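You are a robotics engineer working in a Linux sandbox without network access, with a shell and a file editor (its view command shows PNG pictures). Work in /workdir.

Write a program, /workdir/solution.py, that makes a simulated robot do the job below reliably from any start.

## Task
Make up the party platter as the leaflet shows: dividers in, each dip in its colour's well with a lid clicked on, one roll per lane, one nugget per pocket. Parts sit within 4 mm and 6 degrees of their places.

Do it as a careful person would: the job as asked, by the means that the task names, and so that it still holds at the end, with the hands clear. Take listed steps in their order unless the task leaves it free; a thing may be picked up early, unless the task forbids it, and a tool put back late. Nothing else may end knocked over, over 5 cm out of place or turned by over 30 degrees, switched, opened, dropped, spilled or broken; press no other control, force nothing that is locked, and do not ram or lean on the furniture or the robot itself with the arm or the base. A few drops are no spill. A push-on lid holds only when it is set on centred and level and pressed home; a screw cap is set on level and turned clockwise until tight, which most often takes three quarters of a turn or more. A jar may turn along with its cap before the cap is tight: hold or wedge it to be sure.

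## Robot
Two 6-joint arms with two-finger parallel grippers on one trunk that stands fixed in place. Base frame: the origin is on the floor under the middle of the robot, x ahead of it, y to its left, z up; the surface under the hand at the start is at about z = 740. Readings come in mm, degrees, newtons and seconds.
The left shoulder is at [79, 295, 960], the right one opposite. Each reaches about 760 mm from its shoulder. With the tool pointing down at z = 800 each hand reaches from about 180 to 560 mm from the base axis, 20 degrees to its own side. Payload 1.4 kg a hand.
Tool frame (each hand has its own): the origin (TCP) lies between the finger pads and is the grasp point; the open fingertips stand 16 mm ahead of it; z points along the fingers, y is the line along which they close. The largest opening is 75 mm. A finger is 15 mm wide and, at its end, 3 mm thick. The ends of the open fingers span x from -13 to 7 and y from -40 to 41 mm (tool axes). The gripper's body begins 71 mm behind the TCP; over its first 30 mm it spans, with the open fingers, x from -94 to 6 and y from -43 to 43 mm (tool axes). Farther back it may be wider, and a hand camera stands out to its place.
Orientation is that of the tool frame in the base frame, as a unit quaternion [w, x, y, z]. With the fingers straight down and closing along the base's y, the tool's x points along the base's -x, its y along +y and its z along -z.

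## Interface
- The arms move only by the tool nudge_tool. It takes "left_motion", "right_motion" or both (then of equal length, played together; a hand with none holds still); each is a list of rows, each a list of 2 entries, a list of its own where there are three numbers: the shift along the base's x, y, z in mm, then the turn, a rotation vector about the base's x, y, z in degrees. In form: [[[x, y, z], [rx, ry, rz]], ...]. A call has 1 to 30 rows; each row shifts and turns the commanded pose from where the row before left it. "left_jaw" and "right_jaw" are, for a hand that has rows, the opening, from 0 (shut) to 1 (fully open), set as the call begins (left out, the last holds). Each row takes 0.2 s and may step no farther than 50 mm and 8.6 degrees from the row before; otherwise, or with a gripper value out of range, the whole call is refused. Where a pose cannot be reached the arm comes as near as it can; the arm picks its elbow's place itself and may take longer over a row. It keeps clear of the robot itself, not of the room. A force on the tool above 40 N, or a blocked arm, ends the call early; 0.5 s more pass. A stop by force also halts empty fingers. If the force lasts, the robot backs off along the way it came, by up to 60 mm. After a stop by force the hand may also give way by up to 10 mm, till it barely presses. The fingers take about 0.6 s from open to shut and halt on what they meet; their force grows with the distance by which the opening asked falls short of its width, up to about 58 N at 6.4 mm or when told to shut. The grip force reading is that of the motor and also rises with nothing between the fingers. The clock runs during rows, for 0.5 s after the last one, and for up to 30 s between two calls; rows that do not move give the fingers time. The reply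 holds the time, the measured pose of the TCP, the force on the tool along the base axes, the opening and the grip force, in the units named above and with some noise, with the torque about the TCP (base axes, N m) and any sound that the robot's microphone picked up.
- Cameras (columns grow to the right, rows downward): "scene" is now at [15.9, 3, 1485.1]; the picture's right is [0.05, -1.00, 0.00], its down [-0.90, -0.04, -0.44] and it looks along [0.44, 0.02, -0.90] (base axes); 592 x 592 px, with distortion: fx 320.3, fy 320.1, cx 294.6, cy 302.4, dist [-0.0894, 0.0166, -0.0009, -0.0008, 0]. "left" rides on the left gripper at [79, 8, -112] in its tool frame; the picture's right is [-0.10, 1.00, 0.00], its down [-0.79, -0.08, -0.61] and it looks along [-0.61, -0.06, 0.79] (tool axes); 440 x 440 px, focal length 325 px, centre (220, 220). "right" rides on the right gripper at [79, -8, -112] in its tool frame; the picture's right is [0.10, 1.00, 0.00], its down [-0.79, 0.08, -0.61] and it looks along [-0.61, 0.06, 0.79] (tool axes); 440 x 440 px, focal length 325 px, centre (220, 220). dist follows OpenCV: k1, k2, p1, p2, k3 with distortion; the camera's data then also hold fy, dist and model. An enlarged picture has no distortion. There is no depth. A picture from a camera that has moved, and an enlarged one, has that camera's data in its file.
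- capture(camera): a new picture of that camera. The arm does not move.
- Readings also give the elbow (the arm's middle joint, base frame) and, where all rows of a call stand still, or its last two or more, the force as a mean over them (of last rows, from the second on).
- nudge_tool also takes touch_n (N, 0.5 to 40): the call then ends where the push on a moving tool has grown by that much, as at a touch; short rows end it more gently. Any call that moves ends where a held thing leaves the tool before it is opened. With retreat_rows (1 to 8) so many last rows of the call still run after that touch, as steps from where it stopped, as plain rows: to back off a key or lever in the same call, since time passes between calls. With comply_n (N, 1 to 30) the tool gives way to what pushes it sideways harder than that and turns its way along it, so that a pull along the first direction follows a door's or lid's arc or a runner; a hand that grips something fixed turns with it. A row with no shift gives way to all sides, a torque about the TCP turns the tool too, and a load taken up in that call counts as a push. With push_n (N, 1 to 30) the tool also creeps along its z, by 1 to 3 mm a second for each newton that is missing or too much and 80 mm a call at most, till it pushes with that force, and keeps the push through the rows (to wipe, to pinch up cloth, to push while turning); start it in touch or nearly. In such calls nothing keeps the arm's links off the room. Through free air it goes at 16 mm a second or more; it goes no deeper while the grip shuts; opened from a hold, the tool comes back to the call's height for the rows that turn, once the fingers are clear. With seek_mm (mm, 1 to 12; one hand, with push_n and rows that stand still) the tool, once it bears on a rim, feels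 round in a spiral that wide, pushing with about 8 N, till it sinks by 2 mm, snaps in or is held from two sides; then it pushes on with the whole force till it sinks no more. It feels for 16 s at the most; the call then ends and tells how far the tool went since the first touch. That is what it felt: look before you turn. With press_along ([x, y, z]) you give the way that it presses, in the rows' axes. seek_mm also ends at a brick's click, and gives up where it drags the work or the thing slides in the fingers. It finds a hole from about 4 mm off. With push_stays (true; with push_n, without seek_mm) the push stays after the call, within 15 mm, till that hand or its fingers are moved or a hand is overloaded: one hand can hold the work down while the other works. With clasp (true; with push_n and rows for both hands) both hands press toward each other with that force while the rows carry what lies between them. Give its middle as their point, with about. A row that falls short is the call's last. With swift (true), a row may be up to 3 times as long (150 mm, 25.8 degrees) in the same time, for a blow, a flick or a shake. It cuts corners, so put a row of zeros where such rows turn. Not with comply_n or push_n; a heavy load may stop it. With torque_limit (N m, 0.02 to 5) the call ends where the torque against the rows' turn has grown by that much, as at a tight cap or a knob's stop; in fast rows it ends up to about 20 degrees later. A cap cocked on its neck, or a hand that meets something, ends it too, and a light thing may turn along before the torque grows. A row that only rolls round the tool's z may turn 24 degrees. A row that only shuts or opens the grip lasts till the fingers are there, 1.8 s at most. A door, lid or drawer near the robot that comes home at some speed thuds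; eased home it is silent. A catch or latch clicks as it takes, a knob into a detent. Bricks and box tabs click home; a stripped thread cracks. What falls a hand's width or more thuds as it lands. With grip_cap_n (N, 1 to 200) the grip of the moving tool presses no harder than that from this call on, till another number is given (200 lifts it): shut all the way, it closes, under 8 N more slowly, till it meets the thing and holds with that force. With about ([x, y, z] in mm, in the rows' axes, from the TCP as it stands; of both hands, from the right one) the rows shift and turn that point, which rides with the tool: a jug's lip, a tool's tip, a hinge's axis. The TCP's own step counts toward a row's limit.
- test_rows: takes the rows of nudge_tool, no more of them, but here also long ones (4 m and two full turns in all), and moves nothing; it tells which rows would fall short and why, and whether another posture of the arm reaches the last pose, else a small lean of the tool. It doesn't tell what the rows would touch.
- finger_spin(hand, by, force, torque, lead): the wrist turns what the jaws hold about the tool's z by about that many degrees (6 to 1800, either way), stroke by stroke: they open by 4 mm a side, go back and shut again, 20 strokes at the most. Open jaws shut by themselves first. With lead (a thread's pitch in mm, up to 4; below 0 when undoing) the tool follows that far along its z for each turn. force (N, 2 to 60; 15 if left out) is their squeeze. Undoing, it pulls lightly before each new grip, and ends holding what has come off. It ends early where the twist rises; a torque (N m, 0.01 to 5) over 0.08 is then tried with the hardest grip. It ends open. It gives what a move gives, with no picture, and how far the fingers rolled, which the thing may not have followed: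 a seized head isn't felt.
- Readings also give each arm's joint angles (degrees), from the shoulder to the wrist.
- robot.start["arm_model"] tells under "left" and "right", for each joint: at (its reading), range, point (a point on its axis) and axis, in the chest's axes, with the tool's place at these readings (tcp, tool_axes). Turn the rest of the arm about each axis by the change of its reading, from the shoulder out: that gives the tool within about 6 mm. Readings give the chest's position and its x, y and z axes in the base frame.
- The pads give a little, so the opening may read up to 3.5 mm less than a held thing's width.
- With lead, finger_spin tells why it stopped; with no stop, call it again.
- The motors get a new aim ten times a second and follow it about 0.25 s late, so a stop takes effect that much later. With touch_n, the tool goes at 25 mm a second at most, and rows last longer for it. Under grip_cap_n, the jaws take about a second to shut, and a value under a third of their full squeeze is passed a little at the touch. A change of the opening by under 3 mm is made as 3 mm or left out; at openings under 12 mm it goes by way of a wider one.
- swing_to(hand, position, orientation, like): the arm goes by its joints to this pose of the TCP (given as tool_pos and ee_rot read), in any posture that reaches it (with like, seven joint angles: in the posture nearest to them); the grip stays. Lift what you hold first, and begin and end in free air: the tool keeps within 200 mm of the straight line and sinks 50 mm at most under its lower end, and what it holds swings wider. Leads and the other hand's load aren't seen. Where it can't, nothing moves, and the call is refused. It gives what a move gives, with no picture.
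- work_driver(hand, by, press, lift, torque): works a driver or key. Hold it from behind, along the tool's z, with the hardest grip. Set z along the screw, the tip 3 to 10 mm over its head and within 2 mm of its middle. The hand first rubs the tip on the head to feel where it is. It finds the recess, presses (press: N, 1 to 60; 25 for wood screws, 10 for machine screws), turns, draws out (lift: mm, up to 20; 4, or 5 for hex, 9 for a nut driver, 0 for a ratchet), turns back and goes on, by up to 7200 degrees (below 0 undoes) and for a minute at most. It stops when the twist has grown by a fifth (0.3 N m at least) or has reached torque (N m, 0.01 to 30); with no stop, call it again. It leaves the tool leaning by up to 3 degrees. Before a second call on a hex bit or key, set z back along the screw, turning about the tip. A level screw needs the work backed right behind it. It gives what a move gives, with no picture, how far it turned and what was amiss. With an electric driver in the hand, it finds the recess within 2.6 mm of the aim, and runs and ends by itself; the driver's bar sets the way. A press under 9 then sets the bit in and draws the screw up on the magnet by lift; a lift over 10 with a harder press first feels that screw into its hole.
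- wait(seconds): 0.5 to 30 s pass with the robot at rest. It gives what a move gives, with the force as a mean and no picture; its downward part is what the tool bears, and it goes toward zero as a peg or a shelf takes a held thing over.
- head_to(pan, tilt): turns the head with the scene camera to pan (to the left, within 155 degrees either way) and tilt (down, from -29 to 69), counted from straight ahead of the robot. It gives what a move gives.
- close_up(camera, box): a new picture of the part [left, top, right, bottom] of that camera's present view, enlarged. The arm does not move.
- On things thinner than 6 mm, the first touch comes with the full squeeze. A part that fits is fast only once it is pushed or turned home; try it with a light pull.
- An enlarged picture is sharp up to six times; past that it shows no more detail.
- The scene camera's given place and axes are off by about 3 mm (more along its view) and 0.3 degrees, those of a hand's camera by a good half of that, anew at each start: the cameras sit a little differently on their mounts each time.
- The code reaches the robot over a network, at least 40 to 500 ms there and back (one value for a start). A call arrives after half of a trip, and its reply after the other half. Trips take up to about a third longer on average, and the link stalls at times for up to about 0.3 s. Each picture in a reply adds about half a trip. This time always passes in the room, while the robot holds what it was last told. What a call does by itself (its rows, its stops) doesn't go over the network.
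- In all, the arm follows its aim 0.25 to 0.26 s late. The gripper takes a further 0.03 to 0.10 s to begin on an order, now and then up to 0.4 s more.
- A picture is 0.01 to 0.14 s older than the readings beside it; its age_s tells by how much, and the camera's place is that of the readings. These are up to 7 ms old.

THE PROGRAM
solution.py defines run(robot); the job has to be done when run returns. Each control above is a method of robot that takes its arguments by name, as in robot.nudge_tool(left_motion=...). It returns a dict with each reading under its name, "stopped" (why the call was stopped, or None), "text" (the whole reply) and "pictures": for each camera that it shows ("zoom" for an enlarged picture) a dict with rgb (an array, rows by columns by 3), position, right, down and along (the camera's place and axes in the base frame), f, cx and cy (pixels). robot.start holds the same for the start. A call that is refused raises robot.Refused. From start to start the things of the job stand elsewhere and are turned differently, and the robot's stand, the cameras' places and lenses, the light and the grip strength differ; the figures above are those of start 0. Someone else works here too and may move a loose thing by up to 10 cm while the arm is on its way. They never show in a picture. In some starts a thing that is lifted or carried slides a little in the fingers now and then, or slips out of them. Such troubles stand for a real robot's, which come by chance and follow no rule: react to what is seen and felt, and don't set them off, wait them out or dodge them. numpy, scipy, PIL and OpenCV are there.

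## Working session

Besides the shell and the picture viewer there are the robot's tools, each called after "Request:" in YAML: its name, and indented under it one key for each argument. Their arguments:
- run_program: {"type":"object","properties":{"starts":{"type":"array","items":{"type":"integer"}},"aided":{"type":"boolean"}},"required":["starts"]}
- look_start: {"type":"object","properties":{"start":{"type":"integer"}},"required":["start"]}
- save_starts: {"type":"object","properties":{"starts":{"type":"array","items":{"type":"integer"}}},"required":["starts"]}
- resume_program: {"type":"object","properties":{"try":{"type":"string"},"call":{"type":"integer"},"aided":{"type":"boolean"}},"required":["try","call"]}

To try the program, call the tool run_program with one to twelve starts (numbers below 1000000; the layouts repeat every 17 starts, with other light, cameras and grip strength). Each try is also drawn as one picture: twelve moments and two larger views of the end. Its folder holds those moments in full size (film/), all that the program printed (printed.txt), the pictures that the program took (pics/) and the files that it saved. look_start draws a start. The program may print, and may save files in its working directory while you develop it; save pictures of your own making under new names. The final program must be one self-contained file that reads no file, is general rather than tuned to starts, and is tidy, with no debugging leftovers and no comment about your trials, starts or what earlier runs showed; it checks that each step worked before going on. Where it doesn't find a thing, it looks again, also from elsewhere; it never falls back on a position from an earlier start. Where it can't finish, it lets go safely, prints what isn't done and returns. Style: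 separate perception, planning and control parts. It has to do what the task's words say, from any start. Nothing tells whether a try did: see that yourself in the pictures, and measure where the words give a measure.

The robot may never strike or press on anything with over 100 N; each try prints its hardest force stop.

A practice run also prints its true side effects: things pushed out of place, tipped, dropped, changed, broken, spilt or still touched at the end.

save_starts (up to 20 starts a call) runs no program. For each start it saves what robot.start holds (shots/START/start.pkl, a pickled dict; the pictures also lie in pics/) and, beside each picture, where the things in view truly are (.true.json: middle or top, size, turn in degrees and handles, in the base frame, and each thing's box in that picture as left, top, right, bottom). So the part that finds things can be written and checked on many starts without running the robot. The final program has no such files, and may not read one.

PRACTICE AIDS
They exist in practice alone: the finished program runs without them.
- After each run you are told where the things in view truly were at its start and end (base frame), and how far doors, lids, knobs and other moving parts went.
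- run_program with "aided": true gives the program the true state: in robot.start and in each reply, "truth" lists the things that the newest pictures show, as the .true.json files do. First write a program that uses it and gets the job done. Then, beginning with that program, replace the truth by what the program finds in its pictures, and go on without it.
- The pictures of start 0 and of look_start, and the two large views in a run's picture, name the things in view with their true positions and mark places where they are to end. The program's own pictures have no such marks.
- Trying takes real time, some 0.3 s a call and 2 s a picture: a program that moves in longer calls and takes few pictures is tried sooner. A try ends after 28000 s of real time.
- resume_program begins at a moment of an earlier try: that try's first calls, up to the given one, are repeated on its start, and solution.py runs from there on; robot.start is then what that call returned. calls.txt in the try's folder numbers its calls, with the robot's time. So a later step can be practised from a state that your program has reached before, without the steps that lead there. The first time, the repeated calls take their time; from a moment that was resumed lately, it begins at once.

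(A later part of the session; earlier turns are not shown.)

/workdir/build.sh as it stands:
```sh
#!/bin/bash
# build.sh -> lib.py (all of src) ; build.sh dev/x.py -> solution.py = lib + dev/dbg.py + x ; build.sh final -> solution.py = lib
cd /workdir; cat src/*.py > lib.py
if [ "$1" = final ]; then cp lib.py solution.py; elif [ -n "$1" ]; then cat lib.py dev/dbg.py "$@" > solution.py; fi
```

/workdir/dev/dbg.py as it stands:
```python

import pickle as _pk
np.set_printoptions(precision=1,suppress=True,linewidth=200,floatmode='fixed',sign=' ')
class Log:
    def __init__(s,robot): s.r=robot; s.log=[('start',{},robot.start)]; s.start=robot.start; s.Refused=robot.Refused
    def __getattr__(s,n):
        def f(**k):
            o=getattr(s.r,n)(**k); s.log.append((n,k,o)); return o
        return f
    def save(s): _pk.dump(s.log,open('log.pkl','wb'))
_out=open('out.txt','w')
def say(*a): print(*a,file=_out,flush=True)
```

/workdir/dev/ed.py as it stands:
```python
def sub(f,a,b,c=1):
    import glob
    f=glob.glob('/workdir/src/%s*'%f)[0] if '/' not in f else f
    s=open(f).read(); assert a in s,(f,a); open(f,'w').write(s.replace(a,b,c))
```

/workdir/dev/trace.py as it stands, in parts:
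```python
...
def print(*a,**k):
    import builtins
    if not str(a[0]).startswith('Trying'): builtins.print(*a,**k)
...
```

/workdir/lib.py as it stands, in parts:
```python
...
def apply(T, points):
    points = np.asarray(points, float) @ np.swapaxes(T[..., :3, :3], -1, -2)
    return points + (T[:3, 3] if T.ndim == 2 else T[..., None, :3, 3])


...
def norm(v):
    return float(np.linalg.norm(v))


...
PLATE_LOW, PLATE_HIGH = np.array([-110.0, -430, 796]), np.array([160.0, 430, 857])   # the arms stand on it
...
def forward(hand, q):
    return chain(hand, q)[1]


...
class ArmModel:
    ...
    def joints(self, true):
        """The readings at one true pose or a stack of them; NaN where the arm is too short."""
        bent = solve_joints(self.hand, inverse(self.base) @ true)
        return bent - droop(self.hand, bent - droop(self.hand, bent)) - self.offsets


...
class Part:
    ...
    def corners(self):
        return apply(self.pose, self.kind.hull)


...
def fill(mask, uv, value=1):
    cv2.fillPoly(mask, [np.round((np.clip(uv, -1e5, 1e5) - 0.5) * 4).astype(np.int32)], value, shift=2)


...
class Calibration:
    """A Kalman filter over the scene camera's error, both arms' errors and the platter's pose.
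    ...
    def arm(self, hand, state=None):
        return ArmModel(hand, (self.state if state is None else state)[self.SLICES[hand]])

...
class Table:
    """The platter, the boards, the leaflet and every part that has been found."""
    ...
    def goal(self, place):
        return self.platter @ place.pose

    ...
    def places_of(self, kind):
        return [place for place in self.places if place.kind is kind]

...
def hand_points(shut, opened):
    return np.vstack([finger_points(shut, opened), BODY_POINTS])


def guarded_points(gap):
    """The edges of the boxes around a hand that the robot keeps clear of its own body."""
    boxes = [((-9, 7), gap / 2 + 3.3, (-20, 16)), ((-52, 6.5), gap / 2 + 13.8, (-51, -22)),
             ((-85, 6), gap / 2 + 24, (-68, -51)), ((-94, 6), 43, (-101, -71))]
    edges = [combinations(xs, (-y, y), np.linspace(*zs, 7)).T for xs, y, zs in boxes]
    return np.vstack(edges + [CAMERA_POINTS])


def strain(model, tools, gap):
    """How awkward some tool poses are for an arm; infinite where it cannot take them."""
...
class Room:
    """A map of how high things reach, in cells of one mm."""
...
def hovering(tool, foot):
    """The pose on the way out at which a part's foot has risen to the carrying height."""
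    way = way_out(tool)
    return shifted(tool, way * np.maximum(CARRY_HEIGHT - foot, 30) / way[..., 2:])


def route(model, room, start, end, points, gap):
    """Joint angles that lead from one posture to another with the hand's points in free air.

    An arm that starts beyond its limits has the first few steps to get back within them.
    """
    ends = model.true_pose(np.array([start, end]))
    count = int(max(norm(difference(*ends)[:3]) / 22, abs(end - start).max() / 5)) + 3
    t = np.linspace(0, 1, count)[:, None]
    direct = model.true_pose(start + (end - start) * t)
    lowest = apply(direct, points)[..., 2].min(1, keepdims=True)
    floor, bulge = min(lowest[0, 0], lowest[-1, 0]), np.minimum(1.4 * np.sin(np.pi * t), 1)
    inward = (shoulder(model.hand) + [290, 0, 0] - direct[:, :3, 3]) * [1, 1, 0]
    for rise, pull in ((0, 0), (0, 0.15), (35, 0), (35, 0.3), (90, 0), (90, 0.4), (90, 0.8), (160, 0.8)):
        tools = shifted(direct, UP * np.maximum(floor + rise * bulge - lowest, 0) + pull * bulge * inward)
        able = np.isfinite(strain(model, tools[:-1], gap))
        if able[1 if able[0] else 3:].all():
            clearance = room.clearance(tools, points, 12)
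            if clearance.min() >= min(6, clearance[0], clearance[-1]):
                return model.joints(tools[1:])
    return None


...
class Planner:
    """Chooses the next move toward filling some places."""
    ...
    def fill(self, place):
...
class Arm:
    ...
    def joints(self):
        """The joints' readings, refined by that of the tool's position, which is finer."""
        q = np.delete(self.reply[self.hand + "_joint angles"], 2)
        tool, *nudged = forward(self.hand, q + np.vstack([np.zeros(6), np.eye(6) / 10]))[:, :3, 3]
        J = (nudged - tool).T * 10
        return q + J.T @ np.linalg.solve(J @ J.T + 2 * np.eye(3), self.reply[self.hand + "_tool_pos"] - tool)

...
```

```bash
cd /workdir; python3 - <<'E'
import sys
sys.path[:0]=['dev']
from ed import *
sub('70',"""    An arm that starts beyond its limits has the first few steps to get back within them.
""","""    The way keeps well ahead of the plate. An arm that starts beyond its limits has a few steps to get back within them.
""")
sub('70',"""        able = np.isfinite(strain(model, tools[:-1], gap))
""","""        tools[1:-1, 0, 3] = np.maximum(tools[1:-1, 0, 3], PLATE_HIGH[0] + 60)
        able = np.isfinite(strain(model, tools[:-1], gap))
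""")
E
./build.sh; cd dev; cat > t36.py <<'E'
# routes between park / pick / goal for each part of each layout, old lib vs new lib, with fine plate clearance
import sys,importlib.util,pickle,glob,time,numpy as np
np.set_printoptions(precision=1,suppress=True,linewidth=200)
def load(p,n):
    sp=importlib.util.spec_from_file_location(n,p); m=importlib.util.module_from_spec(sp); sys.modules[n]=m; sp.loader.exec_module(m); return m
A,L=load(sys.argv[1],'A'),load('/workdir/lib.py','B')
def fine(hand,path,gap):
    q=np.linspace(path[:-1],path[1:],8,axis=1).reshape(-1,6); pts=L.apply(L.forward(hand,q),L.guarded_points(gap))
    d=np.linalg.norm(np.maximum(np.maximum(L.PLATE_LOW-pts,pts-L.PLATE_HIGH),0),axis=-1).min(-1)
    return d.min(),min(d[0],d[-1])
runs={}
for d in sorted(glob.glob('/workdir/runs/03[89]_*')+glob.glob('/workdir/runs/044_*')+glob.glob('/workdir/runs/05[12]_*')): runs[int(d.split('start')[1])%17]=d
n=0
for lay,d in sorted(runs.items()):
    if len(sys.argv)>2 and str(lay) not in sys.argv[2:]: continue
    dev=pickle.load(open(d+'/dev.pkl','rb')); v=next(v for v in dev['views'] if len(v[4])==20)
    K={k.name:k for k,_ in L.LEAFLET_STEPS}
    for i,(kn,pose,h) in enumerate(v[4]):
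        if pose[0,3]>270: continue
        c=L.Calibration(); c.state=v[2].copy(); T=L.Table(c); T.boards,T.leaflet,T.clips,hues=dev['world']
        T.parts=[L.Part(K[k],p,h) for k,p,h in v[4]]; part=T.parts[i]
        for p,h in zip(T.places,hues): p.hue=h
        suits=T.suits; T.suits=lambda q,pl: suits(q,pl) and q is part
        places=[pl for pl in T.places_of(part.kind) if suits(part,pl)]
        m=L.Planner(T).fill(places[-1] if kn!='nugget' else places[4])
        if not m: print(lay,kn,pose[:2,3],'no move'); continue
        model=c.arm(m.hand); room=L.Room(T,without=part)
        qa=model.joints(L.hovering(part.pose@m.grip,part.corners[:,2].min())); qb=model.joints(L.hovering(m.goal@m.grip,m.goal[2,3]-part.kind.half[2]))
        for nm,s,e,g in (('park>pick',L.PARKED,qa,m.pick_gap),('goal>pick',qb,qa,m.pick_gap),('pick>goal',qa,qb,m.width),('pick>park',qa,L.PARKED,m.width),('goal>park',qb,L.PARKED,m.release_gap)):
            res=[]
            for M in (A,L):
                p=M.route(model,room,s,e,L.hand_points(g,g),g)
                res.append(None if p is None else fine(m.hand,np.vstack([s,p]),g))
            n+=1
            if any(r is None or r[0]<8 for r in res): print(lay,kn,pose[:2,3].round(),nm,[None if r is None else np.round(r,1) for r in res])
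print(n)
E
time python3 t36.py /workdir/tmp/lib_052.py
```

```text
6 roll [181. 420.] goal>pick [array([ 0. , 11.3]), array([ 7.9, 11.3])]
6 roll [181. 420.] pick>goal [array([ 4.2, 12. ]), array([10.2, 12. ])]
275
real	0m22.010s
user	0m21.366s
sys	0m0.991s
```

```bash
cd /workdir; cat src/10_geometry.py src/30_parts.py src/40_views.py
```

```text
"""Makes up the party platter: dividers, dips, lids, rolls and nuggets, in the leaflet's order.

Lengths are in mm and angles in degrees. A pose is a 4 x 4 matrix; a small change of a pose is six
numbers, a shift and a rotation vector along the base's axes, about the pose's own origin. Most
functions of a pose also take a stack of poses.
"""
import copy
import itertools
from contextlib import suppress
from dataclasses import dataclass, replace

import cv2
import numpy as np
from scipy.optimize import linprog

# ======================================================================================
# Geometry
# ======================================================================================

UP = np.array([0.0, 0.0, 1.0])
DEG = np.pi / 180


def rot(vector):
    return cv2.Rodrigues(np.asarray(vector, float) * DEG)[0]


def rotvec(R):
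    return cv2.Rodrigues(np.ascontiguousarray(R))[0].ravel() / DEG


def about_axis(axis, angle):
    angle = np.asarray(angle, float) * DEG
    i, j = (axis + 1) % 3, (axis + 2) % 3
    R = np.zeros(angle.shape + (3, 3))
    R[..., axis, axis] = 1
    R[..., i, i] = R[..., j, j] = np.cos(angle)
    R[..., j, i], R[..., i, j] = np.sin(angle), -np.sin(angle)
    return R


def rx(angle):
    return about_axis(0, angle)


def ry(angle):
    return about_axis(1, angle)


def rz(angle):
    return about_axis(2, angle)


def frame(position=(0, 0, 0), R=np.eye(3)):
    T = np.zeros(np.broadcast_shapes(np.shape(position)[:-1], R.shape[:-2]) + (4, 4))
    T[..., :3, :3], T[..., :3, 3], T[..., 3, 3] = R, position, 1
    return T


def inverse(T):
    return frame(-T[:3, :3].T @ T[:3, 3], T[:3, :3].T)


def apply(T, points):
    points = np.asarray(points, float) @ np.swapaxes(T[..., :3, :3], -1, -2)
    return points + (T[:3, 3] if T.ndim == 2 else T[..., None, :3, 3])


def shifted(T, shift):
    return frame(T[..., :3, 3] + shift, T[..., :3, :3])


def turned(T, angle):
    """A pose turned about the upright through its origin."""
    return frame(T[:3, 3], rz(angle) @ T[:3, :3])


def changed(T, change):
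    return frame(T[:3, 3] + change[:3], rot(change[3:]) @ T[:3, :3])


def difference(A, B):
    """The change that takes pose B to pose A."""
    return np.r_[A[:3, 3] - B[:3, 3], rotvec(A[:3, :3] @ B[:3, :3].T)]


def lever(arm):
    """Turns a change about one point into the same change about a point `arm` farther on."""
    A = np.eye(6)
    A[:3, 3:] = np.cross(np.eye(3), arm).T * DEG
    return A


def norm(v):
    return float(np.linalg.norm(v))


def unit(v):
    return v / np.maximum(np.linalg.norm(v, axis=-1, keepdims=True), 1e-9)


def wrap(angle, period=360.0):
    return (angle + period / 2) % period - period / 2


def heading(T):
    return float(np.arctan2(T[1, 0], T[0, 0]) / DEG)


def slant(T):
    return float(np.arccos(np.clip(T[2, 2], -1, 1)) / DEG)


def circle(count):
    a = np.arange(count) * 2 * np.pi / count
    return np.c_[np.cos(a), np.sin(a), 0 * a]


def box(low, high):
    return np.array(list(itertools.product(*zip(low, high))), float)


def block(half):
    return box(-np.asarray(half), half)


def combinations(*choices):
    """Every way to take one of each list, as one array for each list."""
    return np.array(list(itertools.product(*choices)), float).T


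def surface(low, high, step):
    """Points on the faces of a box."""
    axes = [np.linspace(a, b, int((b - a) / step) + 2) for a, b in zip(low, high)]
    points = combinations(*axes).T
    return points[((points == low) | (points == high)).any(1)]


def ramp(value, start, end):
    return np.clip((value - start) / (end - start), 0, 1)


# ======================================================================================
# The platter and its parts
# ======================================================================================

TABLE = 740.0
BOARD, BOARD_HALF = 8.0, np.array([172.5, 128.0])
BOARD_TOP = block([*BOARD_HALF, 0])[[0, 2, 6, 4]] + UP * BOARD
LEAFLET = np.array([(x, y, z) for y in (-210, 210) for x, z in ((0, 0), (150, 262), (190, 0))], float)

# The platter's frame lies on the table under its middle, with y toward the lanes.
PLATTER_HALF = np.array([125.1, 170.0])
FLOOR, RIB_TOP, RING_TOP, RIM_TOP = 6.0, 11.2, 16.4, 26.6
RING_INNER, RING_OUTER = 22.45, 33.95
WELLS = [(x, 0.0) for x in (78.0, 0.0, -78.0)]
SLOTS = [(0.0, 42.4), (0.0, -42.4)]
LANE_PITCH, RIB_SPAN = 39.45, (62.4, 149.1)
LANES = [(k * LANE_PITCH, 106.0) for k in (2.5, 1.5, 0.5, -0.5, -1.5, -2.5)]
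POCKETS = [(x, y) for y in (-136.0, -78.0) for x in (78.0, 0.0, -78.0)]
POCKET_HALF = np.array([31.5, 24.5])


def platter_relief(points):
    """The platter's height at points of its own frame."""
    x, y = points[..., 0], points[..., 1]
    rim = outside_box(points, PLATTER_HALF)
    low_walls = (abs(wrap(x, LANE_PITCH)) < 1.7) & (y > RIB_SPAN[0]) & (y < RIB_SPAN[1])
    high_walls = abs(abs(y) - SLOTS[0][1]) < 6
    for pocket in POCKETS:
        low_walls |= abs(outside_box(points[..., :2] - pocket, POCKET_HALF)) < 1.7
    for well in WELLS:
        high_walls |= abs(np.hypot(x - well[0], y - well[1]) - (RING_INNER + RING_OUTER) / 2) < 6
    return np.select([rim > 0, rim > -3.2, high_walls, low_walls], [0, RIM_TOP, RING_TOP, RIB_TOP], FLOOR)


@dataclass(frozen=True, eq=False)
class Kind:
    """A sort of part. Its frame lies in its middle, with x along its length and z up."""
    name: str
    count: int
    half: np.ndarray
    hull: np.ndarray
    sole: tuple                # half the length and half the width of what it stands on
    grip_force: float
    entry: float               # how high above its place it meets the place's walls
    near_enough: tuple         # how many mm and degrees from its place it may seem to be
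    round: bool = False
    outline: np.ndarray = None     # of a piece of food
    give: float = 0.0          # by how much a soft one may be squeezed in the grip

    @property
    def food(self):
        return self.outline is not None


def lathe(*rings, count=16):
    return np.vstack([circle(count) * radius + UP * z for radius, z in rings])


def roll_shape(*half_section):
    section = np.vstack([half_section, np.multiply(half_section, (-1, 1))])
    return np.vstack([np.c_[np.full(len(section), x), section * size]
                      for x, size in ((-49.8, 0.74), (-45.1, 1), (45.1, 1), (49.8, 0.74))])


# A roll as the fingers meet it, and as it is seen, with its flanks sagging.
ROLL_HULL = roll_shape((0, 11.4), (6.4, 10.7), (10.6, 8.5), (13.3, 5.1), (14.2, 0), (13.3, -5.1), (10.6, -8.5), (6.4, -10.7), (0, -11.4))
ROLL_OUTLINE = roll_shape((4, 10.4), (10.2, 6.7), (15, -1.5), (14.3, -7), (9, -11.4))

# A nugget as it is seen, crumbs and all.
NUGGET_OUTLINE = np.array([
    [4, 0, 11], [-5.5, 3.5, 11], [1, -7, 10.5], [6.5, 6, 9.5], [-13, -1.5, 11.5], [12, -5.5, 10], [-4.5, 11, 9.5],
    [15, 4, 7.5], [7.5, -13, 9], [6.5, 13, 6.5], [-14.5, -7.5, 9], [0.5, -17.5, 6.5], [16.5, 11.5, 4],
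    [-20.5, 4, 4], [18.5, -16, 4.5], [-1, 19.5, 3.5], [-17.5, -15.5, 2], [7.5, -18.5, 3], [10.5, 17, 3],
    [25.5, -9, 3], [-9, 17.5, 2.5], [23, 12.5, -1], [-23.5, 3.5, -3], [6.5, 18.5, 2], [-22, -13, 0], [-24, 0, 1],
    [23.5, -11, -7], [-5, 18, -3], [-15.5, -14.5, -10], [23, 9, -8], [5.5, -19, -2], [-22.5, -6.5, -9],
    [24, -10, -8.5], [-9.5, 16, -4.5], [-3.5, -16, -8.5], [21.5, 14.5, -7], [-23, 3, -9], [15, -16, -6],
    [-7.5, -12.5, -11.5], [-13, 3.5, -10], [3, 8, -10.5], [7, -1, -11], [-2.5, 2.5, -11]])
NUGGET_HULL = NUGGET_OUTLINE * [0.98, 0.93, 0.96]

DIVIDER = Kind("divider", 2, np.array([120, 2, 19.0]), block([120, 2, 19]), (120, 2), 45, 21, (3.8, 3))
CUP = Kind("dip", 3, np.array([25.5, 25.5, 16]), lathe((20, -16), (25.5, 16), count=32), (20, 20), 10, 10.5, (4, 8), round=True)
LID = Kind("lid", 3, np.array([28.7, 28.7, 4.4]), lathe((28.7, -4.4), (28.7, 4.4)), (28, 28), 10, 6, (2.6, 4), round=True)
ROLL = Kind("roll", 6, np.array([50.3, 14.3, 11.5]), ROLL_HULL, (47, 5), 2.5, 9, (3.0, 4.2), outline=ROLL_OUTLINE, give=4.0)
NUGGET = Kind("nugget", 6, np.array([24.3, 17.8, 11]), NUGGET_HULL, (15, 11), 6.5, 7, (2.5, 4.2), outline=NUGGET_OUTLINE)
SAUCE_RADIUS, SAUCE_LEVEL, CUP_LIP = 23.3, 11.0, (24.2, 25.6)
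SAUCE = replace(CUP, outline=lathe((18.3, -15.7), (22.6, 11.5), count=60))     # as it shows through a cup's wall
ON_EDGE = 45.0                                     # a part that slants more than this lies on its edge or its side
CUP_ON_SIDE = 80.0                                 # the slant of a cup that has fallen over
ROLL_LEAN = 28.0                                   # a roll beside a board may lean on it by this much, unseen
LID_INNER, LID_OVERLAP = 26.1, 6.0
DIVIDER_RIDGE = 119.4, 2.0, 16.5                   # where a divider's ends and its top edge show
CLIP_RAIL = box((-110, -8, -19), (110, 8, -6))     # holds the clips in which a divider stands at first

LEAFLET_STEPS = [(DIVIDER, SLOTS), (CUP, WELLS), (LID, WELLS), (ROLL, LANES), (NUGGET, POCKETS)]


def fallen(kind, pose):
    return kind is CUP and slant(pose) > ON_EDGE


def upturned(pose):
    return slant(pose) > 180 - ON_EDGE


@dataclass(eq=False)
class Part:
    kind: Kind
    pose: np.ndarray
    hue: float = 0.0           # of a dip's sauce

    @property
    def centre(self):
        return self.pose[:3, 3]

    @property
    def corners(self):
        return apply(self.pose, self.kind.hull)


@dataclass(eq=False)
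class Place:
    """Where the leaflet wants a part, in the platter's frame."""
    kind: Kind
    pose: np.ndarray
    hue: float = 0.0           # of a well's ring
    clicked: bool = False      # the lid at this place has gone home
    balked: bool = False       # it has been pressed in vain
    tries: int = 0

    @classmethod
    def at(cls, kind, spot):
        foot = FLOOR + (2 * CUP.half[2] - LID_OVERLAP if kind is LID else 0)
        return cls(kind, frame((*spot, foot + kind.half[2]), rz(90 if kind is ROLL else 0)))


# ======================================================================================
# Perception: pictures and edge fitting
# ======================================================================================

def stated_pose(picture):
    axes = np.column_stack([picture[k] for k in ("right", "down", "along")])
    return frame(picture["position"], rot(rotvec(axes)))


def sample(image, uv):
    uv = (uv - 0.5).astype(np.float32)
    return cv2.remap(image, uv[..., 0], uv[..., 1], cv2.INTER_LINEAR, borderMode=cv2.BORDER_REPLICATE)


def fill(mask, uv, value=1):
    cv2.fillPoly(mask, [np.round((np.clip(uv, -1e5, 1e5) - 0.5) * 4).astype(np.int32)], value, shift=2)


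class View:
    """A picture, where its camera stood, and which of its pixels the robot and the leaflet cover."""

    def __init__(self, picture, pose, camera):
        self.camera, self.pose, self.stated = camera, pose, stated_pose(picture)
        self.rgb = np.asarray(picture["rgb"])[..., :3].astype(np.float32)
        self.focal = np.array([picture["f"], picture.get("fy", picture["f"])])
        self.centre = np.array([picture["cx"], picture["cy"]])
        self.distortion = picture.get("dist")
        self.covered = self.covered_by_robot = np.zeros(self.rgb.shape[:2], np.uint8)
        self.layers = {}
        self.sighted = False       # whether its pose has been set by the platter in it

    @property
    def eye(self):
        return self.pose[:3, 3]

    def local(self, points):
        return (np.asarray(points, float) - self.eye) @ self.pose[:3, :3]

    def project(self, points):
        X = self.local(points)
        xy = X[..., :2] / np.maximum(X[..., 2:], 1.0)
        if self.distortion is not None:
            k1, k2, p1, p2 = self.distortion[:4]
            x, y = xy[..., 0], xy[..., 1]
            r = x * x + y * y
            g = 1 + k1 * r + k2 * r * r
            xy = np.stack([x * g + 2 * p1 * x * y + p2 * (r + 2 * x * x),
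                           y * g + p1 * (r + 2 * y * y) + 2 * p2 * x * y], -1)
        return xy * self.focal + self.centre

    def scale(self, point):
        """Pixels per mm at a point."""
        return self.focal[0] / max(self.local(point)[2], 1.0)

    def clear(self, uv, covered=None):
        """Which pixels lie inside the picture and are not covered."""
        covered = self.covered if covered is None else covered
        size = np.array(covered.shape[::-1])
        at = np.clip(uv, 0, size - 1).astype(int)
        return ((uv > 2) & (uv < size - 2)).all(-1) & (covered[at[..., 1], at[..., 0]] == 0)

    def layer(self, make):
        if make not in self.layers:
            self.layers[make] = make(self).astype(np.float32)
        return self.layers[make]

    def cover(self, mask, points, margin=1.0):
        """Marks in a mask what a convex body hides."""
        near, depth = 20.0, self.local(points)[:, 2:]
        ahead = depth[:, 0] > near
        if ahead.any():
            a, b, da, db = points[ahead, None], points[None, ~ahead], depth[ahead, None], depth[None, ~ahead]
            points = np.vstack([points[ahead], (a + (b - a) * (da - near) / (da - db)).reshape(-1, 3)])
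            hull = cv2.convexHull(np.clip(self.project(points), -1e4, 1e4).astype(np.float32))[:, 0]
            fill(mask, hull)
            width = int(np.clip(2 * margin * self.scale(points.mean(0)), 1, 60))
            cv2.polylines(mask, [hull.astype(np.int32)], True, 1, width)

    def without(self, bodies):
        """The mask of what is covered anyway or by some convex bodies."""
        mask = self.covered.copy()
        for points in bodies:
            self.cover(mask, points)
        return mask

    def cover_hand(self, tool, gap):
        for side in (-1, 1):
            finger = (FINGER_OUTLINE + [0, gap / 2, 0]) * [1, side, 1]
            fill(self.covered, self.project(apply(tool, finger)))
        body = [(6, -70, -66), (6, 70, -66), (20, 70, -110), (20, -70, -110)]
        fill(self.covered, self.project(apply(tool, body)))
        self.covered = cv2.dilate(self.covered, np.ones((7, 7)))

    def cover_arm(self, hand, q):
        points, tool = chain(hand, q)
        points = np.vstack([shoulder(hand) - UP * 60, points])
        for link, radius in zip(zip(points, points[1:]), (42, 42, 42, 48)):
            self.cover(self.covered, np.vstack([end + block([radius] * 3) for end in link]))
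        for low, high in (((-94, -62, -170), (10, 62, -50)), ((-45, -52, -50), (10, 52, 16)),
                          ((0, -22, -145), (105, 22, -110))):
            self.cover(self.covered, apply(tool, box(low, high)))

    def flatten(self, image, grid, covered=None):
        """The image as it would look from straight above, and where that is known."""
        uv = self.project(grid)
        seen = self.clear(uv, covered) & (self.local(grid)[..., 2] > 20)
        return sample(image, uv), seen


def ground_grid(low, high, z, step):
    x, y = np.meshgrid(np.arange(low[0], high[0], step), np.arange(low[1], high[1], step), indexing="ij")
    return np.stack([x, y, np.full_like(x, z, dtype=float)], -1)


def smooth(image, sigma):
    return cv2.GaussianBlur(image.astype(np.float32), (0, 0), sigma)


def outside_box(points, half, rounding=0.0):
    """The distance from the outline of a rounded rectangle, below zero inside."""
    d = abs(points[..., :2]) - half[:2] + rounding
    return np.linalg.norm(np.maximum(d, 0), axis=-1) + np.minimum(d.max(-1), 0) - rounding


def search_shape(view, image, grid, bands, size, yaws, count=1, apart=0, covered=None):
    """Slides a shape over a top view of the image; gives the best places as (score, pose).

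    bands(points) tells which points lie in the shape's bright band and which in its dark one.
    """
    top, seen = view.flatten(image, grid, covered)
    step = grid[1, 0, 0] - grid[0, 0, 0]
    y, x, width, length = cv2.boundingRect(seen.astype(np.uint8))
    if not width:
        return []
    top, seen, grid = (a[x:x + length, y:y + width].astype(np.float32) for a in (top, seen, grid))
    size = np.ceil(size / step) * step
    around = ground_grid((-size, -size), (size + 0.1, size + 0.1), 0, step)

    def mean(band):
        kernel = (band / band.sum()).astype(np.float32)
        total, share = (cv2.filter2D(a, -1, kernel, borderType=cv2.BORDER_CONSTANT) for a in (top * seen, seen))
        return total / np.maximum(share, 0.05), share

    scores = []
    for yaw in yaws:
        (bright, share), (dark, dark_share) = map(mean, bands(around @ rz(yaw)))
        scores.append((bright - dark) * ramp(np.minimum(share, dark_share + 0.2), 0.4, 0.9) ** 0.5)
    score, turn, found = np.max(scores, 0), np.argmax(scores, 0), []
    for _ in range(count):
        at = np.unravel_index(score.argmax(), score.shape)
        found.append((float(score[at]), frame(grid[at], rz(yaws[turn[at]]))))
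        score[np.linalg.norm(grid - grid[at], axis=-1) < apart] = -1
    return found


@dataclass
class Edges:
    """Points of a model at which a layer of the picture falls off, or shows a bright stripe."""
    points: np.ndarray
    outward: np.ndarray        # across the edge, at right angles to the line of sight
    layer: object
    least: float               # the weakest step that counts
    half_width: float = 0.0    # of a stripe, in pixels
    weight: float = 1.0
    farther: float = 1.0       # how many times farther than others they are looked for
    sure: bool = True          # whether they show against any background
    swells: bool = True        # whether they move out when the outline seems wider


def across(view, points, tangents, outward):
    m = unit(np.cross(tangents, points - view.eye))
    return m * np.sign((m * outward).sum(-1, keepdims=True))


def silhouette(view, points, spacing):
    """Evenly spread points on the outline of a convex body, and the directions out of it."""
    uv = view.project(points).astype(np.float32)
    ring = points[cv2.convexHull(uv, returnPoints=False)[:, 0]]
    ring = np.vstack([ring, ring[:1]])
    run = np.r_[0, np.cumsum(np.linalg.norm(np.diff(view.project(ring), axis=0), axis=1))]
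    step = spacing * view.scale(points.mean(0))

    def at(s):
        return np.column_stack([np.interp(s % run[-1], run, ring[:, k]) for k in range(3)])

    s = np.linspace(0, run[-1], max(int(run[-1] / step), 8), endpoint=False)
    found = at(s)
    return found, across(view, found, at(s + step / 2) - at(s - step / 2), found - points.mean(0))


def find_edges(view, edges, reach, covered=None):
    """Looks across each edge. Gives its offset in mm, whether it is in view and whether it was found."""
    uv = view.project(edges.points)
    normal = unit(edges.outward @ view.pose[:3, :2])
    tangent = normal[:, ::-1] * [1, -1]
    pixels = ((view.project(edges.points + edges.outward) - uv) * normal).sum(1)
    span = max(reach * float(np.median(pixels)), 1.5)
    offsets = np.linspace(-span, span, min(2 * int(span * 3) + 1, 81))
    image = view.layer(edges.layer)

    def line(at):
        return sum(sample(image, uv[:, None] + normal[:, None] * at[..., None] + tangent[:, None] * k)
                   for k in (-1.5, 0, 1.5)) / 3

    def fall(at):
        at = np.broadcast_to(at, (len(uv), len(offsets)))
        return line(at - 0.8) - line(at + 0.8)

    width = np.reshape(edges.half_width, (-1, 1))
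    step = np.minimum(fall(offsets + width), -fall(offsets - width)) if width.any() else fall(offsets)
    best = (step * (1 - 0.4 * (offsets / span) ** 2)).argmax(1)
    inner = best.clip(1, len(offsets) - 2)
    a, b, c = (step[np.arange(len(uv)), inner + k] for k in (-1, 0, 1))
    offset = offsets[inner] + (offsets[1] - offsets[0]) * np.clip((a - c) / np.minimum(a - 2 * b + c, -1e-6) / 2, -1, 1)
    visible = view.clear(uv, covered) & (view.local(edges.points)[:, 2] > 20)
    found = visible & (best == inner) & (b > edges.least) & view.clear(uv + normal * offset[:, None], covered)
    return offset / np.maximum(pixels, 1e-3), visible, found


@dataclass
class Fit:
    pose: np.ndarray
    information: np.ndarray    # what the edges alone tell of the pose
    matched: int
    visible: int

    @property
    def share(self):
        return self.matched / max(self.visible, 1)


def fit_pose(edges_at, expected, doubt, reaches, noise, start=None, swell=1e-3):
    """Moves a model until its edges lie on those of the pictures.

    edges_at(pose) lists (view, edges, covered). doubt is the covariance of the expected pose,
    reaches tell how far to look in each round, noise is the scatter of one edge point, and swell
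    is by how much the whole outline may be wider or narrower than the model's.
    """
    pose = expected if start is None else start
    prior = np.diag(np.full(7, swell ** -2.0))
    prior[:6, :6] = np.linalg.inv(doubt)
    fit = Fit(pose, np.zeros((6, 6)), 0, 0)
    for reach in reaches:
        rows, offsets, weights, visible = [np.zeros((0, 7))], [np.zeros(0)], [np.zeros((0, 2))], 0
        for view, edges, covered in edges_at(pose):
            if len(edges.points):
                offset, shown, found = find_edges(view, edges, reach * edges.farther, covered)
                m = edges.outward[found]
                rows.append(np.c_[m, np.cross(edges.points[found] - pose[:3, 3], m) * DEG, np.full(len(m), edges.swells)])
                offsets.append(offset[found])
                weights.append(np.tile([edges.weight, edges.farther], (len(m), 1)))
                visible += int((shown if edges.sure else found).sum())
        J, offset, (weight, farther) = np.vstack(rows), np.concatenate(offsets), np.vstack(weights).T
        away, change = np.r_[difference(expected, pose), 0], np.zeros(7)
        for width in np.geomspace(max(reach, noise), max(reach / 5, noise), 6):
            w = weight / (1 + ((offset - J @ change) / (width * farther)) ** 2) ** 2 / noise ** 2
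            information = J.T @ (J * w[:, None])
            change = np.linalg.solve(information + prior, J.T @ (w * offset) + prior @ away)
        pose = changed(pose, change[:6])
        fit = Fit(pose, information[:6, :6], int((abs(offset - J @ change) < 1.5 * noise).sum()), visible)
    return fit


def spread(shift, turn):
    return np.diag(np.r_[np.broadcast_to(shift, 3), np.broadcast_to(turn, 3)] ** 2.0)
```

```bash
cd /workdir; cat src/50_platter.py src/55_sight.py src/57_furniture.py
```

```text
# ======================================================================================
# Perception: the platter, and the calibration of arms and cameras on it
# ======================================================================================

def redness_of_light(view):
    """The red channel, in which all three wells' rings stand out from the black platter."""
    return smooth(view.rgb[..., 0], 0.7)


def darkness(view):
    return -smooth(view.rgb.max(2), 0.7)


def colourfulness(view):
    rgb = smooth(view.rgb, 0.8)
    return (rgb.max(2) - rgb.min(2)) / (rgb.max(2) + 25)


def platter_lines():
    """Points and outward directions of the rings, the rim, the low walls and the ends of the lanes' ribs."""
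    ring = circle(36)
    rings = [(np.r_[well, RING_TOP] + ring * radius, ring * side)
             for well in WELLS for radius, side in ((RING_OUTER, 1), (RING_INNER, -1))]

    def line(a, b, z, count, outward):
        return np.linspace(np.r_[a, z], np.r_[b, z], count), np.tile(outward, (count, 1))

    (hx, hy), (px, py) = PLATTER_HALF, POCKET_HALF
    rim = [line((s * hx, 15 - hy), (s * hx, hy - 15), RIM_TOP, 31, (s, 0, 0)) for s in (-1, 1)]
    rim += [line((15 - hx, s * hy), (hx - 15, s * hy), RIM_TOP, 23, (0, s, 0)) for s in (-1, 1)]
    walls = [line((k * LANE_PITCH, RIB_SPAN[0] + 6), (k * LANE_PITCH, RIB_SPAN[1] - 6), RIB_TOP, 10, (1, 0, 0))
             for k in range(-2, 3)]
    for (x, y), s in itertools.product(POCKETS, (-1, 1)):
        walls.append(line((x + s * px, y - 18), (x + s * px, y + 18), RIB_TOP, 5, (1, 0, 0)))
        walls += [line((x + s * 15, y + t * py), (x + s * 26, y + t * py), RIB_TOP, 2, (0, 1, 0)) for t in (-1, 1)]
    ends = [line((-2 * LANE_PITCH, y), (2 * LANE_PITCH, y), RIB_TOP, 5, (0, s, 0)) for y, s in zip(RIB_SPAN, (-1, 1))]
    return [tuple(np.vstack(part).astype(float) for part in zip(*group)) for group in (rings, rim, walls, ends)]


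PLATTER_LINES = platter_lines()


def platter_edges(view, pose, covered, walls):
    found = []
    for group, (points, outward) in zip(("rings", "rim", "walls", "ends"), PLATTER_LINES):
        points, outward = apply(pose, points), outward @ pose[:3, :3].T
        m = across(view, points, np.cross(pose[:3, 2], outward), outward)
        if group == "rings":
            found.append(Edges(points, m, redness_of_light, 6))
        elif group == "rim":
            against_ground = ((view.eye - points) * outward).sum(1) < -10
            found.append(Edges(points[against_ground], m[against_ground], darkness, 8))
        elif walls and group == "ends":
            found.append(Edges(points, m, redness_of_light, 3))
        elif walls:
            width = 1.6 * (m * outward).sum(1) * view.focal[0] / np.maximum(view.local(points)[:, 2], 20)
            found.append(Edges(points, m, redness_of_light, 3, width))
    return [(view, edges, covered) for edges in found]


def fit_platter(view, expected, doubt, covered=None, start=None, wide=False):
    if wide:
        start = fit_pose(lambda T: platter_edges(view, T, covered, False), expected, doubt, (7, 7, 4), 1.0, start).pose
    return fit_pose(lambda T: platter_edges(view, T, covered, True), expected, doubt, (3, 2, 1.2), 0.5, start)


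def align_rings(view, expected):
    """Slides and turns the three rings over the picture; for a camera that is not yet calibrated."""
    colour = smooth(np.clip((view.layer(colourfulness) - 0.25) * 5, 0, 1), 2.5) * (view.covered == 0)
    ring = circle(16)
    bands = [(view.project(apply(expected, np.vstack([np.r_[well, RING_TOP - 2] + ring * radius for well in WELLS]))),
              weight) for radius, weight in ((28, 1.0), (12, -0.6), (44, -0.6))]
    middle = bands[0][0].mean(0)
    slides = ground_grid((-66, -66), (67, 67), 0, 3)[..., :2].reshape(-1, 1, 2)
    best = []
    for angle, zoom in itertools.product(range(-9, 10, 3), (0.92, 1, 1.08)):
        M = rz(angle)[:2, :2] * zoom
        score = sum(weight * sample(colour, (uv - middle) @ M.T + middle + slides).sum(1) for uv, weight in bands)
        best.append((score.max(), angle, zoom, *slides[score.argmax(), 0]))
    _, angle, zoom, *slide = max(best)
    depth = view.local(expected[:3, 3])[2]
    here = view.local(expected[:3, 3]) + np.r_[np.array(slide) * depth / view.focal, 0]
    return frame(apply(view.pose, here / zoom), rot(unit(expected[:3, 3] - view.eye) * angle) @ expected[:3, :3])


def search_platter(view):
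    """The pose of the dark tray in a picture of the whole table."""
    def bands(points):
        outside = outside_box(points, PLATTER_HALF)
        return (outside > 2) & (outside < 12), (outside < 0) & (outside > -14)

    grid = ground_grid((100, -500), (850, 500), TABLE + RIM_TOP - 4, 2.5)
    light = np.log(10 - view.layer(darkness))
    (_, pose), = search_shape(view, light, grid, bands, 230, np.arange(-50, 50, 2.0))
    return shifted(pose, UP * (4 - RIM_TOP))


class Calibration:
    """A Kalman filter over the scene camera's error, both arms' errors and the platter's pose.

    Every sight of the platter narrows them down.
    """
    SLICES = {"scene": slice(0, 6), "left": slice(6, 18), "right": slice(18, 30), "platter": slice(30, 33)}
    UNMODELLED = {"scene": spread(0.1, 0.01), "left": spread(0.6, 0.16), "right": spread(0.6, 0.16)}

    def __init__(self):
        self.state = np.zeros(33)
        self.covariance = np.diag(np.array([3.0] * 3 + [0.25] * 3 + ArmModel.DOUBT * 2 + [1.0] * 3) ** 2)

    def arm(self, hand, state=None):
        return ArmModel(hand, (self.state if state is None else state)[self.SLICES[hand]])

    def camera(self, name, stated, state=None):
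        """Where a camera truly is, given its pose as stated."""
        if name == "scene":
            return changed(stated, (self.state if state is None else state)[:6])
        arm = self.arm(name, state)
        return arm.true_pose(solve_joints(name, stated @ inverse(camera_mount(name)))) @ arm.mount

    def platter(self, state=None):
        x, y, yaw = (self.state if state is None else state)[30:]
        return frame((x, y, TABLE), rz(yaw))

    def loosen_platter(self, shift, turn, pose=None):
        if pose is not None:
            self.state[30:] = pose[0, 3], pose[1, 3], heading(pose)
        self.covariance[30:, 30:] += np.diag([shift ** 2, shift ** 2, turn ** 2])

    def linearised(self, view, relative, state):
        def miss(x):
            return difference(self.camera(view.camera, view.stated, x) @ relative, self.platter(x))

        here, H = miss(state), np.zeros((6, 33))
        for k in np.r_[self.SLICES[view.camera], self.SLICES["platter"]]:
            H[:, k] = (here - miss(state + 0.05 * np.eye(33)[k])) / 0.05
        A = lever(self.platter(state)[:3, 3] - view.eye)
        return here, H, A @ self.UNMODELLED[view.camera] @ A.T

    def doubt(self, view):
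        """The covariance of the platter's pose as this view should show it."""
        _, H, unmodelled = self.linearised(view, inverse(view.pose) @ self.platter(), self.state)
        return H @ self.covariance @ H.T + unmodelled

    def update(self, view, expected, doubt, fit):
        """Takes in a fit that was drawn toward `expected`; moves the view's camera to suit."""
        information = fit.information + np.eye(6) * 1e-4
        pull = np.linalg.solve(information, np.linalg.solve(doubt, difference(fit.pose, expected)))
        relative = inverse(view.pose) @ changed(fit.pose, pull)
        state = self.state
        for _ in range(3):
            miss, H, unmodelled = self.linearised(view, relative, state)
            S = H @ self.covariance @ H.T + unmodelled + np.linalg.inv(information)
            gain = self.covariance @ H.T @ np.linalg.inv(S)
            state = self.state + gain @ (miss + H @ (state - self.state))
        self.state, self.covariance = state, self.covariance - gain @ S @ gain.T
        self.covariance = (self.covariance + self.covariance.T) / 2
        view.pose, view.sighted = self.platter() @ inverse(fit.pose) @ view.pose, True


# ======================================================================================
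# Perception: the parts, the boards and the leaflet
# ======================================================================================

def hue(view):
    return wrap(cv2.cvtColor(smooth(view.rgb, 0.8), cv2.COLOR_RGB2HSV)[..., 0] - 20) + 20


def golden(view):
    return ramp(view.layer(hue), 14, 20) * ramp(view.layer(hue), 43, 38)


def crust(view):
    return ramp(view.layer(colourfulness), 0.36, 0.48) * golden(view)


def sauce(view):
    return ramp(view.layer(colourfulness), 0.32, 0.46) * (1 - golden(view)) * (view.layer(hue) < 75)


def tint(view):
    """Colourfulness, with more weight on purple, which shows only faintly through a cup's wall."""
    rgb = smooth(view.rgb, 0.8)
    return view.layer(colourfulness) + np.maximum(rgb[..., 2] - rgb[..., 1], 0) / (rgb.max(2) + 25)


def browning(view):
    rgb = smooth(view.rgb, 0.8)
    return (rgb[..., 0] - rgb[..., 2]) / (rgb.max(2) + 12)


def greenness(view):
    rgb = smooth(view.rgb, 0.7)
    return rgb[..., 1] - np.maximum(rgb[..., 0], rgb[..., 2])


def bright_green(view):
    """Brightest on a divider's top edge; its faces are darker, or mirror what is near."""
    return np.maximum(view.layer(greenness), 0) * smooth(view.rgb[..., 1], 0.7) / 150


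def green(view):
    """Even all over a divider, so that it falls off at its outline."""
    return ramp(view.layer(greenness) / (smooth(view.rgb[..., 1], 0.7) + 25), 0.03, 0.2)


def whiteness(view):
    return np.log(smooth(view.rgb.min(2), 0.6) + 20)


def hue_at(view, points):
    """The hue of the colourful ones among some points."""
    uv = view.project(points)[None]
    weight = sample(view.layer(colourfulness), uv)[0] ** 4 * view.clear(uv[0]) + 1e-9
    at = np.clip(uv[0], 0, np.array(view.covered.shape[::-1]) - 1).astype(int)
    return float(np.angle(weight @ np.exp(1j * DEG * view.layer(hue)[at[:, 1], at[:, 0]])) / DEG)


def sauce_hue(view, pose):
    spots = lathe((4, 0), (10, 0)) if fallen(CUP, pose) else lathe((8, SAUCE_LEVEL), (18, SAUCE_LEVEL))
    return hue_at(view, apply(pose, spots))


def ring_edges(view, pose, radius, z, side, layer, least):
    ring = circle(60)
    points, outward = apply(pose, ring * radius + UP * z), ring @ pose[:3, :3].T
    return Edges(points, across(view, points, np.cross(pose[:3, 2], outward), outward * side), layer, least)


def divider_edges(view, pose):
    """The stripe of the top edge, and the outline of the ends: upright from the side, else a corner."""
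    (length, width, height), (along, sideways, upward) = DIVIDER_RIDGE, pose[:3, :3].T
    ridge = apply(pose, np.linspace((4 - length, 0, height), (length - 4, 0, height), 40))
    m = across(view, ridge, along, sideways)
    stripe = width * (m @ sideways) * view.focal[0] / np.maximum(view.local(ridge)[:, 2], 20)
    edges, eye = [Edges(ridge, m, bright_green, 2, stripe, swells=False)], apply(inverse(pose), view.eye)
    for x in (-length, length):
        near = -1 if eye[0] / x > 1 else 1
        if abs(eye[1]) > 0.4 * eye[2]:
            tangent, end = upward, [(x, near * width * np.sign(eye[1]), z) for z in (-4.5, -1.5, 1.5, 4.5)]
        else:
            tangent, end = sideways, [(x, y, height if near > 0 else -DIVIDER.half[2]) for y in (-0.5, 0.5)]
        end = apply(pose, end)
        edges.append(Edges(end, across(view, end, tangent, along * x), green, 0.1, weight=2.0, farther=2.0))
    return edges


def cup_edges(view, pose):
    """The border of the sauce or of the lip in front of it, the pale lip's outline, and a lifted cup's foot."""
    border, lip = (ring_edges(view, pose, radius, z, 1, colourfulness, 0.04)
                   for radius, z in ((SAUCE_RADIUS, SAUCE_LEVEL), (CUP_LIP[0], CUP.half[2])))
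    hidden = ((border.points - lip.points) * lip.outward).sum(1) > 0
    border.points[hidden] = lip.points[hidden]
    edges = [border, replace(ring_edges(view, pose, CUP_LIP[1], CUP.half[2], 1, whiteness, 0.08), sure=False)]
    if pose[2, 3] > TABLE + 2 * RIM_TOP:
        points, outward = silhouette(view, apply(pose, CUP.hull), 1.5)
        low = apply(inverse(pose), points)[:, 2] < 4
        edges.append(Edges(points[low], outward[low], redness_of_light, 10, sure=False))
    return edges


def sauce_edges(view, pose):
    """The outline of the sauce behind a cup's clear wall, and the border of its bottom, which is pale if it faces up."""
    body, ring, axis = apply(pose, SAUCE.outline), circle(60) @ pose[:3, :3].T, pose[:3, 2]
    toward = unit(view.eye - body[:60])
    near = ((ring * toward).sum(1) > 0.2) & (toward @ axis < -0.1)
    foot = body[:60][near]
    return [Edges(*silhouette(view, body, 2.0), tint, 0.04),
            Edges(foot, across(view, foot, np.cross(axis, ring[near]), axis), whiteness, 0.06, sure=upturned(pose))]


def hollow(view, pose):
    """Whether a dark hole shows where a cup's sauce should be, as in the ring of an empty well."""
    uv = view.project(apply(pose, lathe(*((radius, SAUCE_LEVEL - 2) for radius in (5, 11, 17)))))
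    colour, brightness = (sample(image, uv[None])[0] for image in (view.layer(colourfulness), view.rgb.max(2)))
    dark = (colour < 0.25) & (brightness < brightness[colour.argmax()]) | (colour.max() < 0.25) & (brightness < 150)
    return (dark & view.clear(uv)).mean() > 0.15


def part_edges(view, kind, pose):
    if kind is DIVIDER:
        return divider_edges(view, pose)
    if kind is LID:
        return [ring_edges(view, pose, radius, LID.half[2], side, whiteness, 0.03)
                for radius, side in ((LID.half[0], 1), (LID_INNER, -1))]
    if kind is CUP and unit(view.eye - pose[:3, 3]) @ pose[:3, 2] > 0.1:
        return cup_edges(view, pose)
    if kind in (CUP, SAUCE):
        return sauce_edges(view, pose)
    return [Edges(*silhouette(view, apply(pose, kind.outline), 2.0), browning, 0.04)]


# How far a part may lie from where it is expected in the hand, along the tool's axes.
IN_HAND = {DIVIDER: spread([3, 1, 1.5], [1, 2, 1]), CUP: spread([3, 1.5, 1.5], [2, 4, 2]), LID: spread([3, 1.5, 1], [2, 3, 2]),
           ROLL: spread([4, 1.5, 1.5], [1.2, 1.2, 3]), NUGGET: spread([4, 2, 1.5], [4, 4, 8])}


def squashed(kind, direction, amount):
    """A soft kind as it looks in the fingers: squeezed along a direction, and a little longer."""
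    across_grip = kind.outline @ direction
    share = amount / np.ptp(across_grip)
    return replace(kind, outline=(kind.outline - np.outer(across_grip, direction) * share) * [1.035, 1, 1])


def divider_slide(views, pose):
    """How far along its length a divider seems to lie from a pose that is right in all else."""
    along, slides = np.arange(-220, 221, 4), np.arange(-100, 101, 4)
    points, votes = apply(pose, np.outer(along, [1, 0, 0]) + UP * 8), np.zeros(len(along))
    for view, covered in views:
        uv = view.project(points)
        votes += (sample(view.layer(green), uv[None])[0] - 0.5) * (view.clear(uv, covered) & (view.local(points)[:, 2] > 20))
    return slides[np.argmax((abs(along - slides[:, None]) <= DIVIDER.half[0]) @ votes - abs(slides) / 40)]


def fit_part(kind, views, expected, doubt, start=None, reach=5.0):
    """views: pairs of a view and the mask of what hides the part in it."""
    noise, swell = (0.8, 0.7) if kind.food else (0.45, 2.0 if kind is DIVIDER else 1e-3)
    reaches = np.geomspace(reach, 2.5 * noise, 4)

    def edges_at(pose):
        return [(view, edges, covered) for view, covered in views for edges in part_edges(view, kind, pose)]

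    fit = fit_pose(edges_at, expected, doubt, reaches, noise, start, swell)
    if kind is DIVIDER and abs(slide := divider_slide(views, fit.pose)) > 6:
        start = shifted(fit.pose, slide * fit.pose[:3, 0])
        along = start[:3, 0] * ((start - expected)[:3, 3] @ start[:3, 0])
        slid = fit_pose(edges_at, shifted(expected, along), doubt, reaches, noise, start, swell)
        return max(fit, slid, key=lambda fit: fit.share)
    return fit


def table_grid(z, step):
    return ground_grid((130, -680), (860, 680), z, step)


def search_dividers(view, covered):
    grid = table_grid(TABLE + BOARD + DIVIDER.half[2], 2)
    top, seen = view.flatten(view.layer(greenness) / (view.rgb[..., 1] + 25), grid, covered)
    count, labels = cv2.connectedComponents(((top > 0.08) & seen).astype(np.uint8))
    found = []
    for points in (grid[labels == k] for k in range(1, count)):
        if len(points) > 120:
            spreads, axes = np.linalg.eigh(np.cov(points[:, :2].T))
            length = np.sqrt(3 * spreads[1]) / DIVIDER.half[0]
            yaw = wrap(np.arctan2(axes[1, 1], axes[0, 1]) / DEG, 180)
            found.append((min(length, 1 / length), frame(points.mean(0), rz(yaw))))
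    return found


def search_patches(view, covered):
    """Patches of any colour and of about a cup's size, each with a score."""
    def bands(points):
        radius = np.linalg.norm(points, axis=-1)
        return radius < 15, abs(radius - 33) < 3

    image = ramp(view.layer(tint), 0.25, 0.45)
    return search_shape(view, image, table_grid(TABLE + CUP.half[0], 2), bands, 36, [0], 3, 40, covered)


def search_parts(view, kind, covered):
    """Rough poses at which parts of a kind may lie, each with a score up to about one."""
    def bands(points):
        radius = np.linalg.norm(points, axis=-1)
        if kind is LID:
            off = abs(radius - (LID.half[0] + LID_INNER) / 2)
            return off < 1.3, (off > 2.5) & (off < 5)
        outside = radius - SAUCE_RADIUS if kind is CUP else outside_box(points, kind.half, 6 if kind is ROLL else 15)
        return outside < -2, (outside > 3) & (outside < 9)

    if kind is DIVIDER:
        return search_dividers(view, covered)
    image, level, step = {LID: (4 * view.layer(whiteness), LID.half[2], 1), CUP: (1.4 * view.layer(sauce), SAUCE_LEVEL, 2)
                          }.get(kind, (view.layer(crust), 0, 2))
    yaws = [0] if kind.round else np.arange(0, 180, 6 if kind is ROLL else 15)
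    grid = table_grid(TABLE + BOARD + kind.half[2] + level, step)
    found = search_shape(view, image, grid, bands, kind.half[0] + 10, yaws, kind.count + 6, 1.7 * kind.half[1], covered)
    return [(score, shifted(pose, -UP * level)) for score, pose in found]


def edge_strength(view):
    light = np.log(smooth(view.rgb, 0.8) + 10)
    light = np.dstack([light[..., 1], 2 * (light[..., :2] - light[..., 1:])])
    slope = np.sqrt(sum((d ** 2).sum(-1) for d in np.gradient(light, axis=(0, 1))))
    return np.where(view.covered_by_robot, 0.6, ramp(slope, 0.01, 0.05))


def ink(view):
    light = smooth(view.rgb[..., 1], 1.0)
    return ramp(light / (cv2.dilate(light, np.ones((25, 25))) + 1), 0.85, 0.55)


class Pattern:
    """Points of a thing that stands on the table, with how much of a picture's layer each should show."""

    def __init__(self, layer, points, weights):
        self.layer, self.points, self.weights = layer, points, weights

    def search(self, view, middle, reach, step=5, turns=range(-12, 13, 2), distrust=0.2):
        """The pose, within a reach of another, at which the pattern lies best on a picture.

        Poses much nearer or farther than the one given have to fit better.
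        """
        places = ground_grid(middle[:2, 3] - reach, middle[:2, 3] + reach, TABLE, step).reshape(-1, 1, 3)
        turned = middle[:3, :3] @ rz(np.array(turns))
        scores = np.array([sample(view.layer(self.layer), view.project(places + self.points @ R.T)) @ self.weights
                           for R in turned]) - distrust * ((places[:, 0, 0] - middle[0, 3]) / reach[0]) ** 2
        turn, place = np.unravel_index(scores.argmax(), scores.shape)
        return frame(places[place, 0], turned[turn])

    def refine(self, view, pose):
        return self.search(view, pose, (14, 14), 1, np.arange(-2, 2.1, 0.5), 0)


def board_pattern():
    outline = np.vstack([np.linspace(a, b, 16)[1:-1] for a, b in zip(BOARD_TOP, np.roll(BOARD_TOP, 1, 0))])
    return Pattern(edge_strength, outline, np.full(len(outline), 1 / len(outline)))


def leaflet_pattern():
    """The leaflet's face bears two rows of four drawings, each shaped like a diamond."""
    across, up = combinations(np.arange(-187, 188, 17), np.arange(0.06, 0.8, 0.047))
    drawn = abs(across % 102 - 51) / 48 + abs(up % 0.425 - 0.2) / 0.095 < 1
    return Pattern(ink, np.c_[up * LEAFLET[1, 0], across, up * LEAFLET[1, 2]], (drawn - drawn.mean()) / drawn.sum())


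BOARD_PATTERN, LEAFLET_PATTERN = board_pattern(), leaflet_pattern()


def search_furniture(view, platter):
    """The board on each side of the platter, and the leaflet that leans back behind it."""
    boards = [BOARD_PATTERN.search(view, frame(platter[:3, 3] + (-10, side * 380, 0)), (130, 95)) for side in (1, -1)]
    leaflet = LEAFLET_PATTERN.search(view, frame(platter[:3, 3] + (230, 0, 0)), (130, 200), step=10)
    return [BOARD_PATTERN.refine(view, board) for board in boards], LEAFLET_PATTERN.refine(view, leaflet)
```

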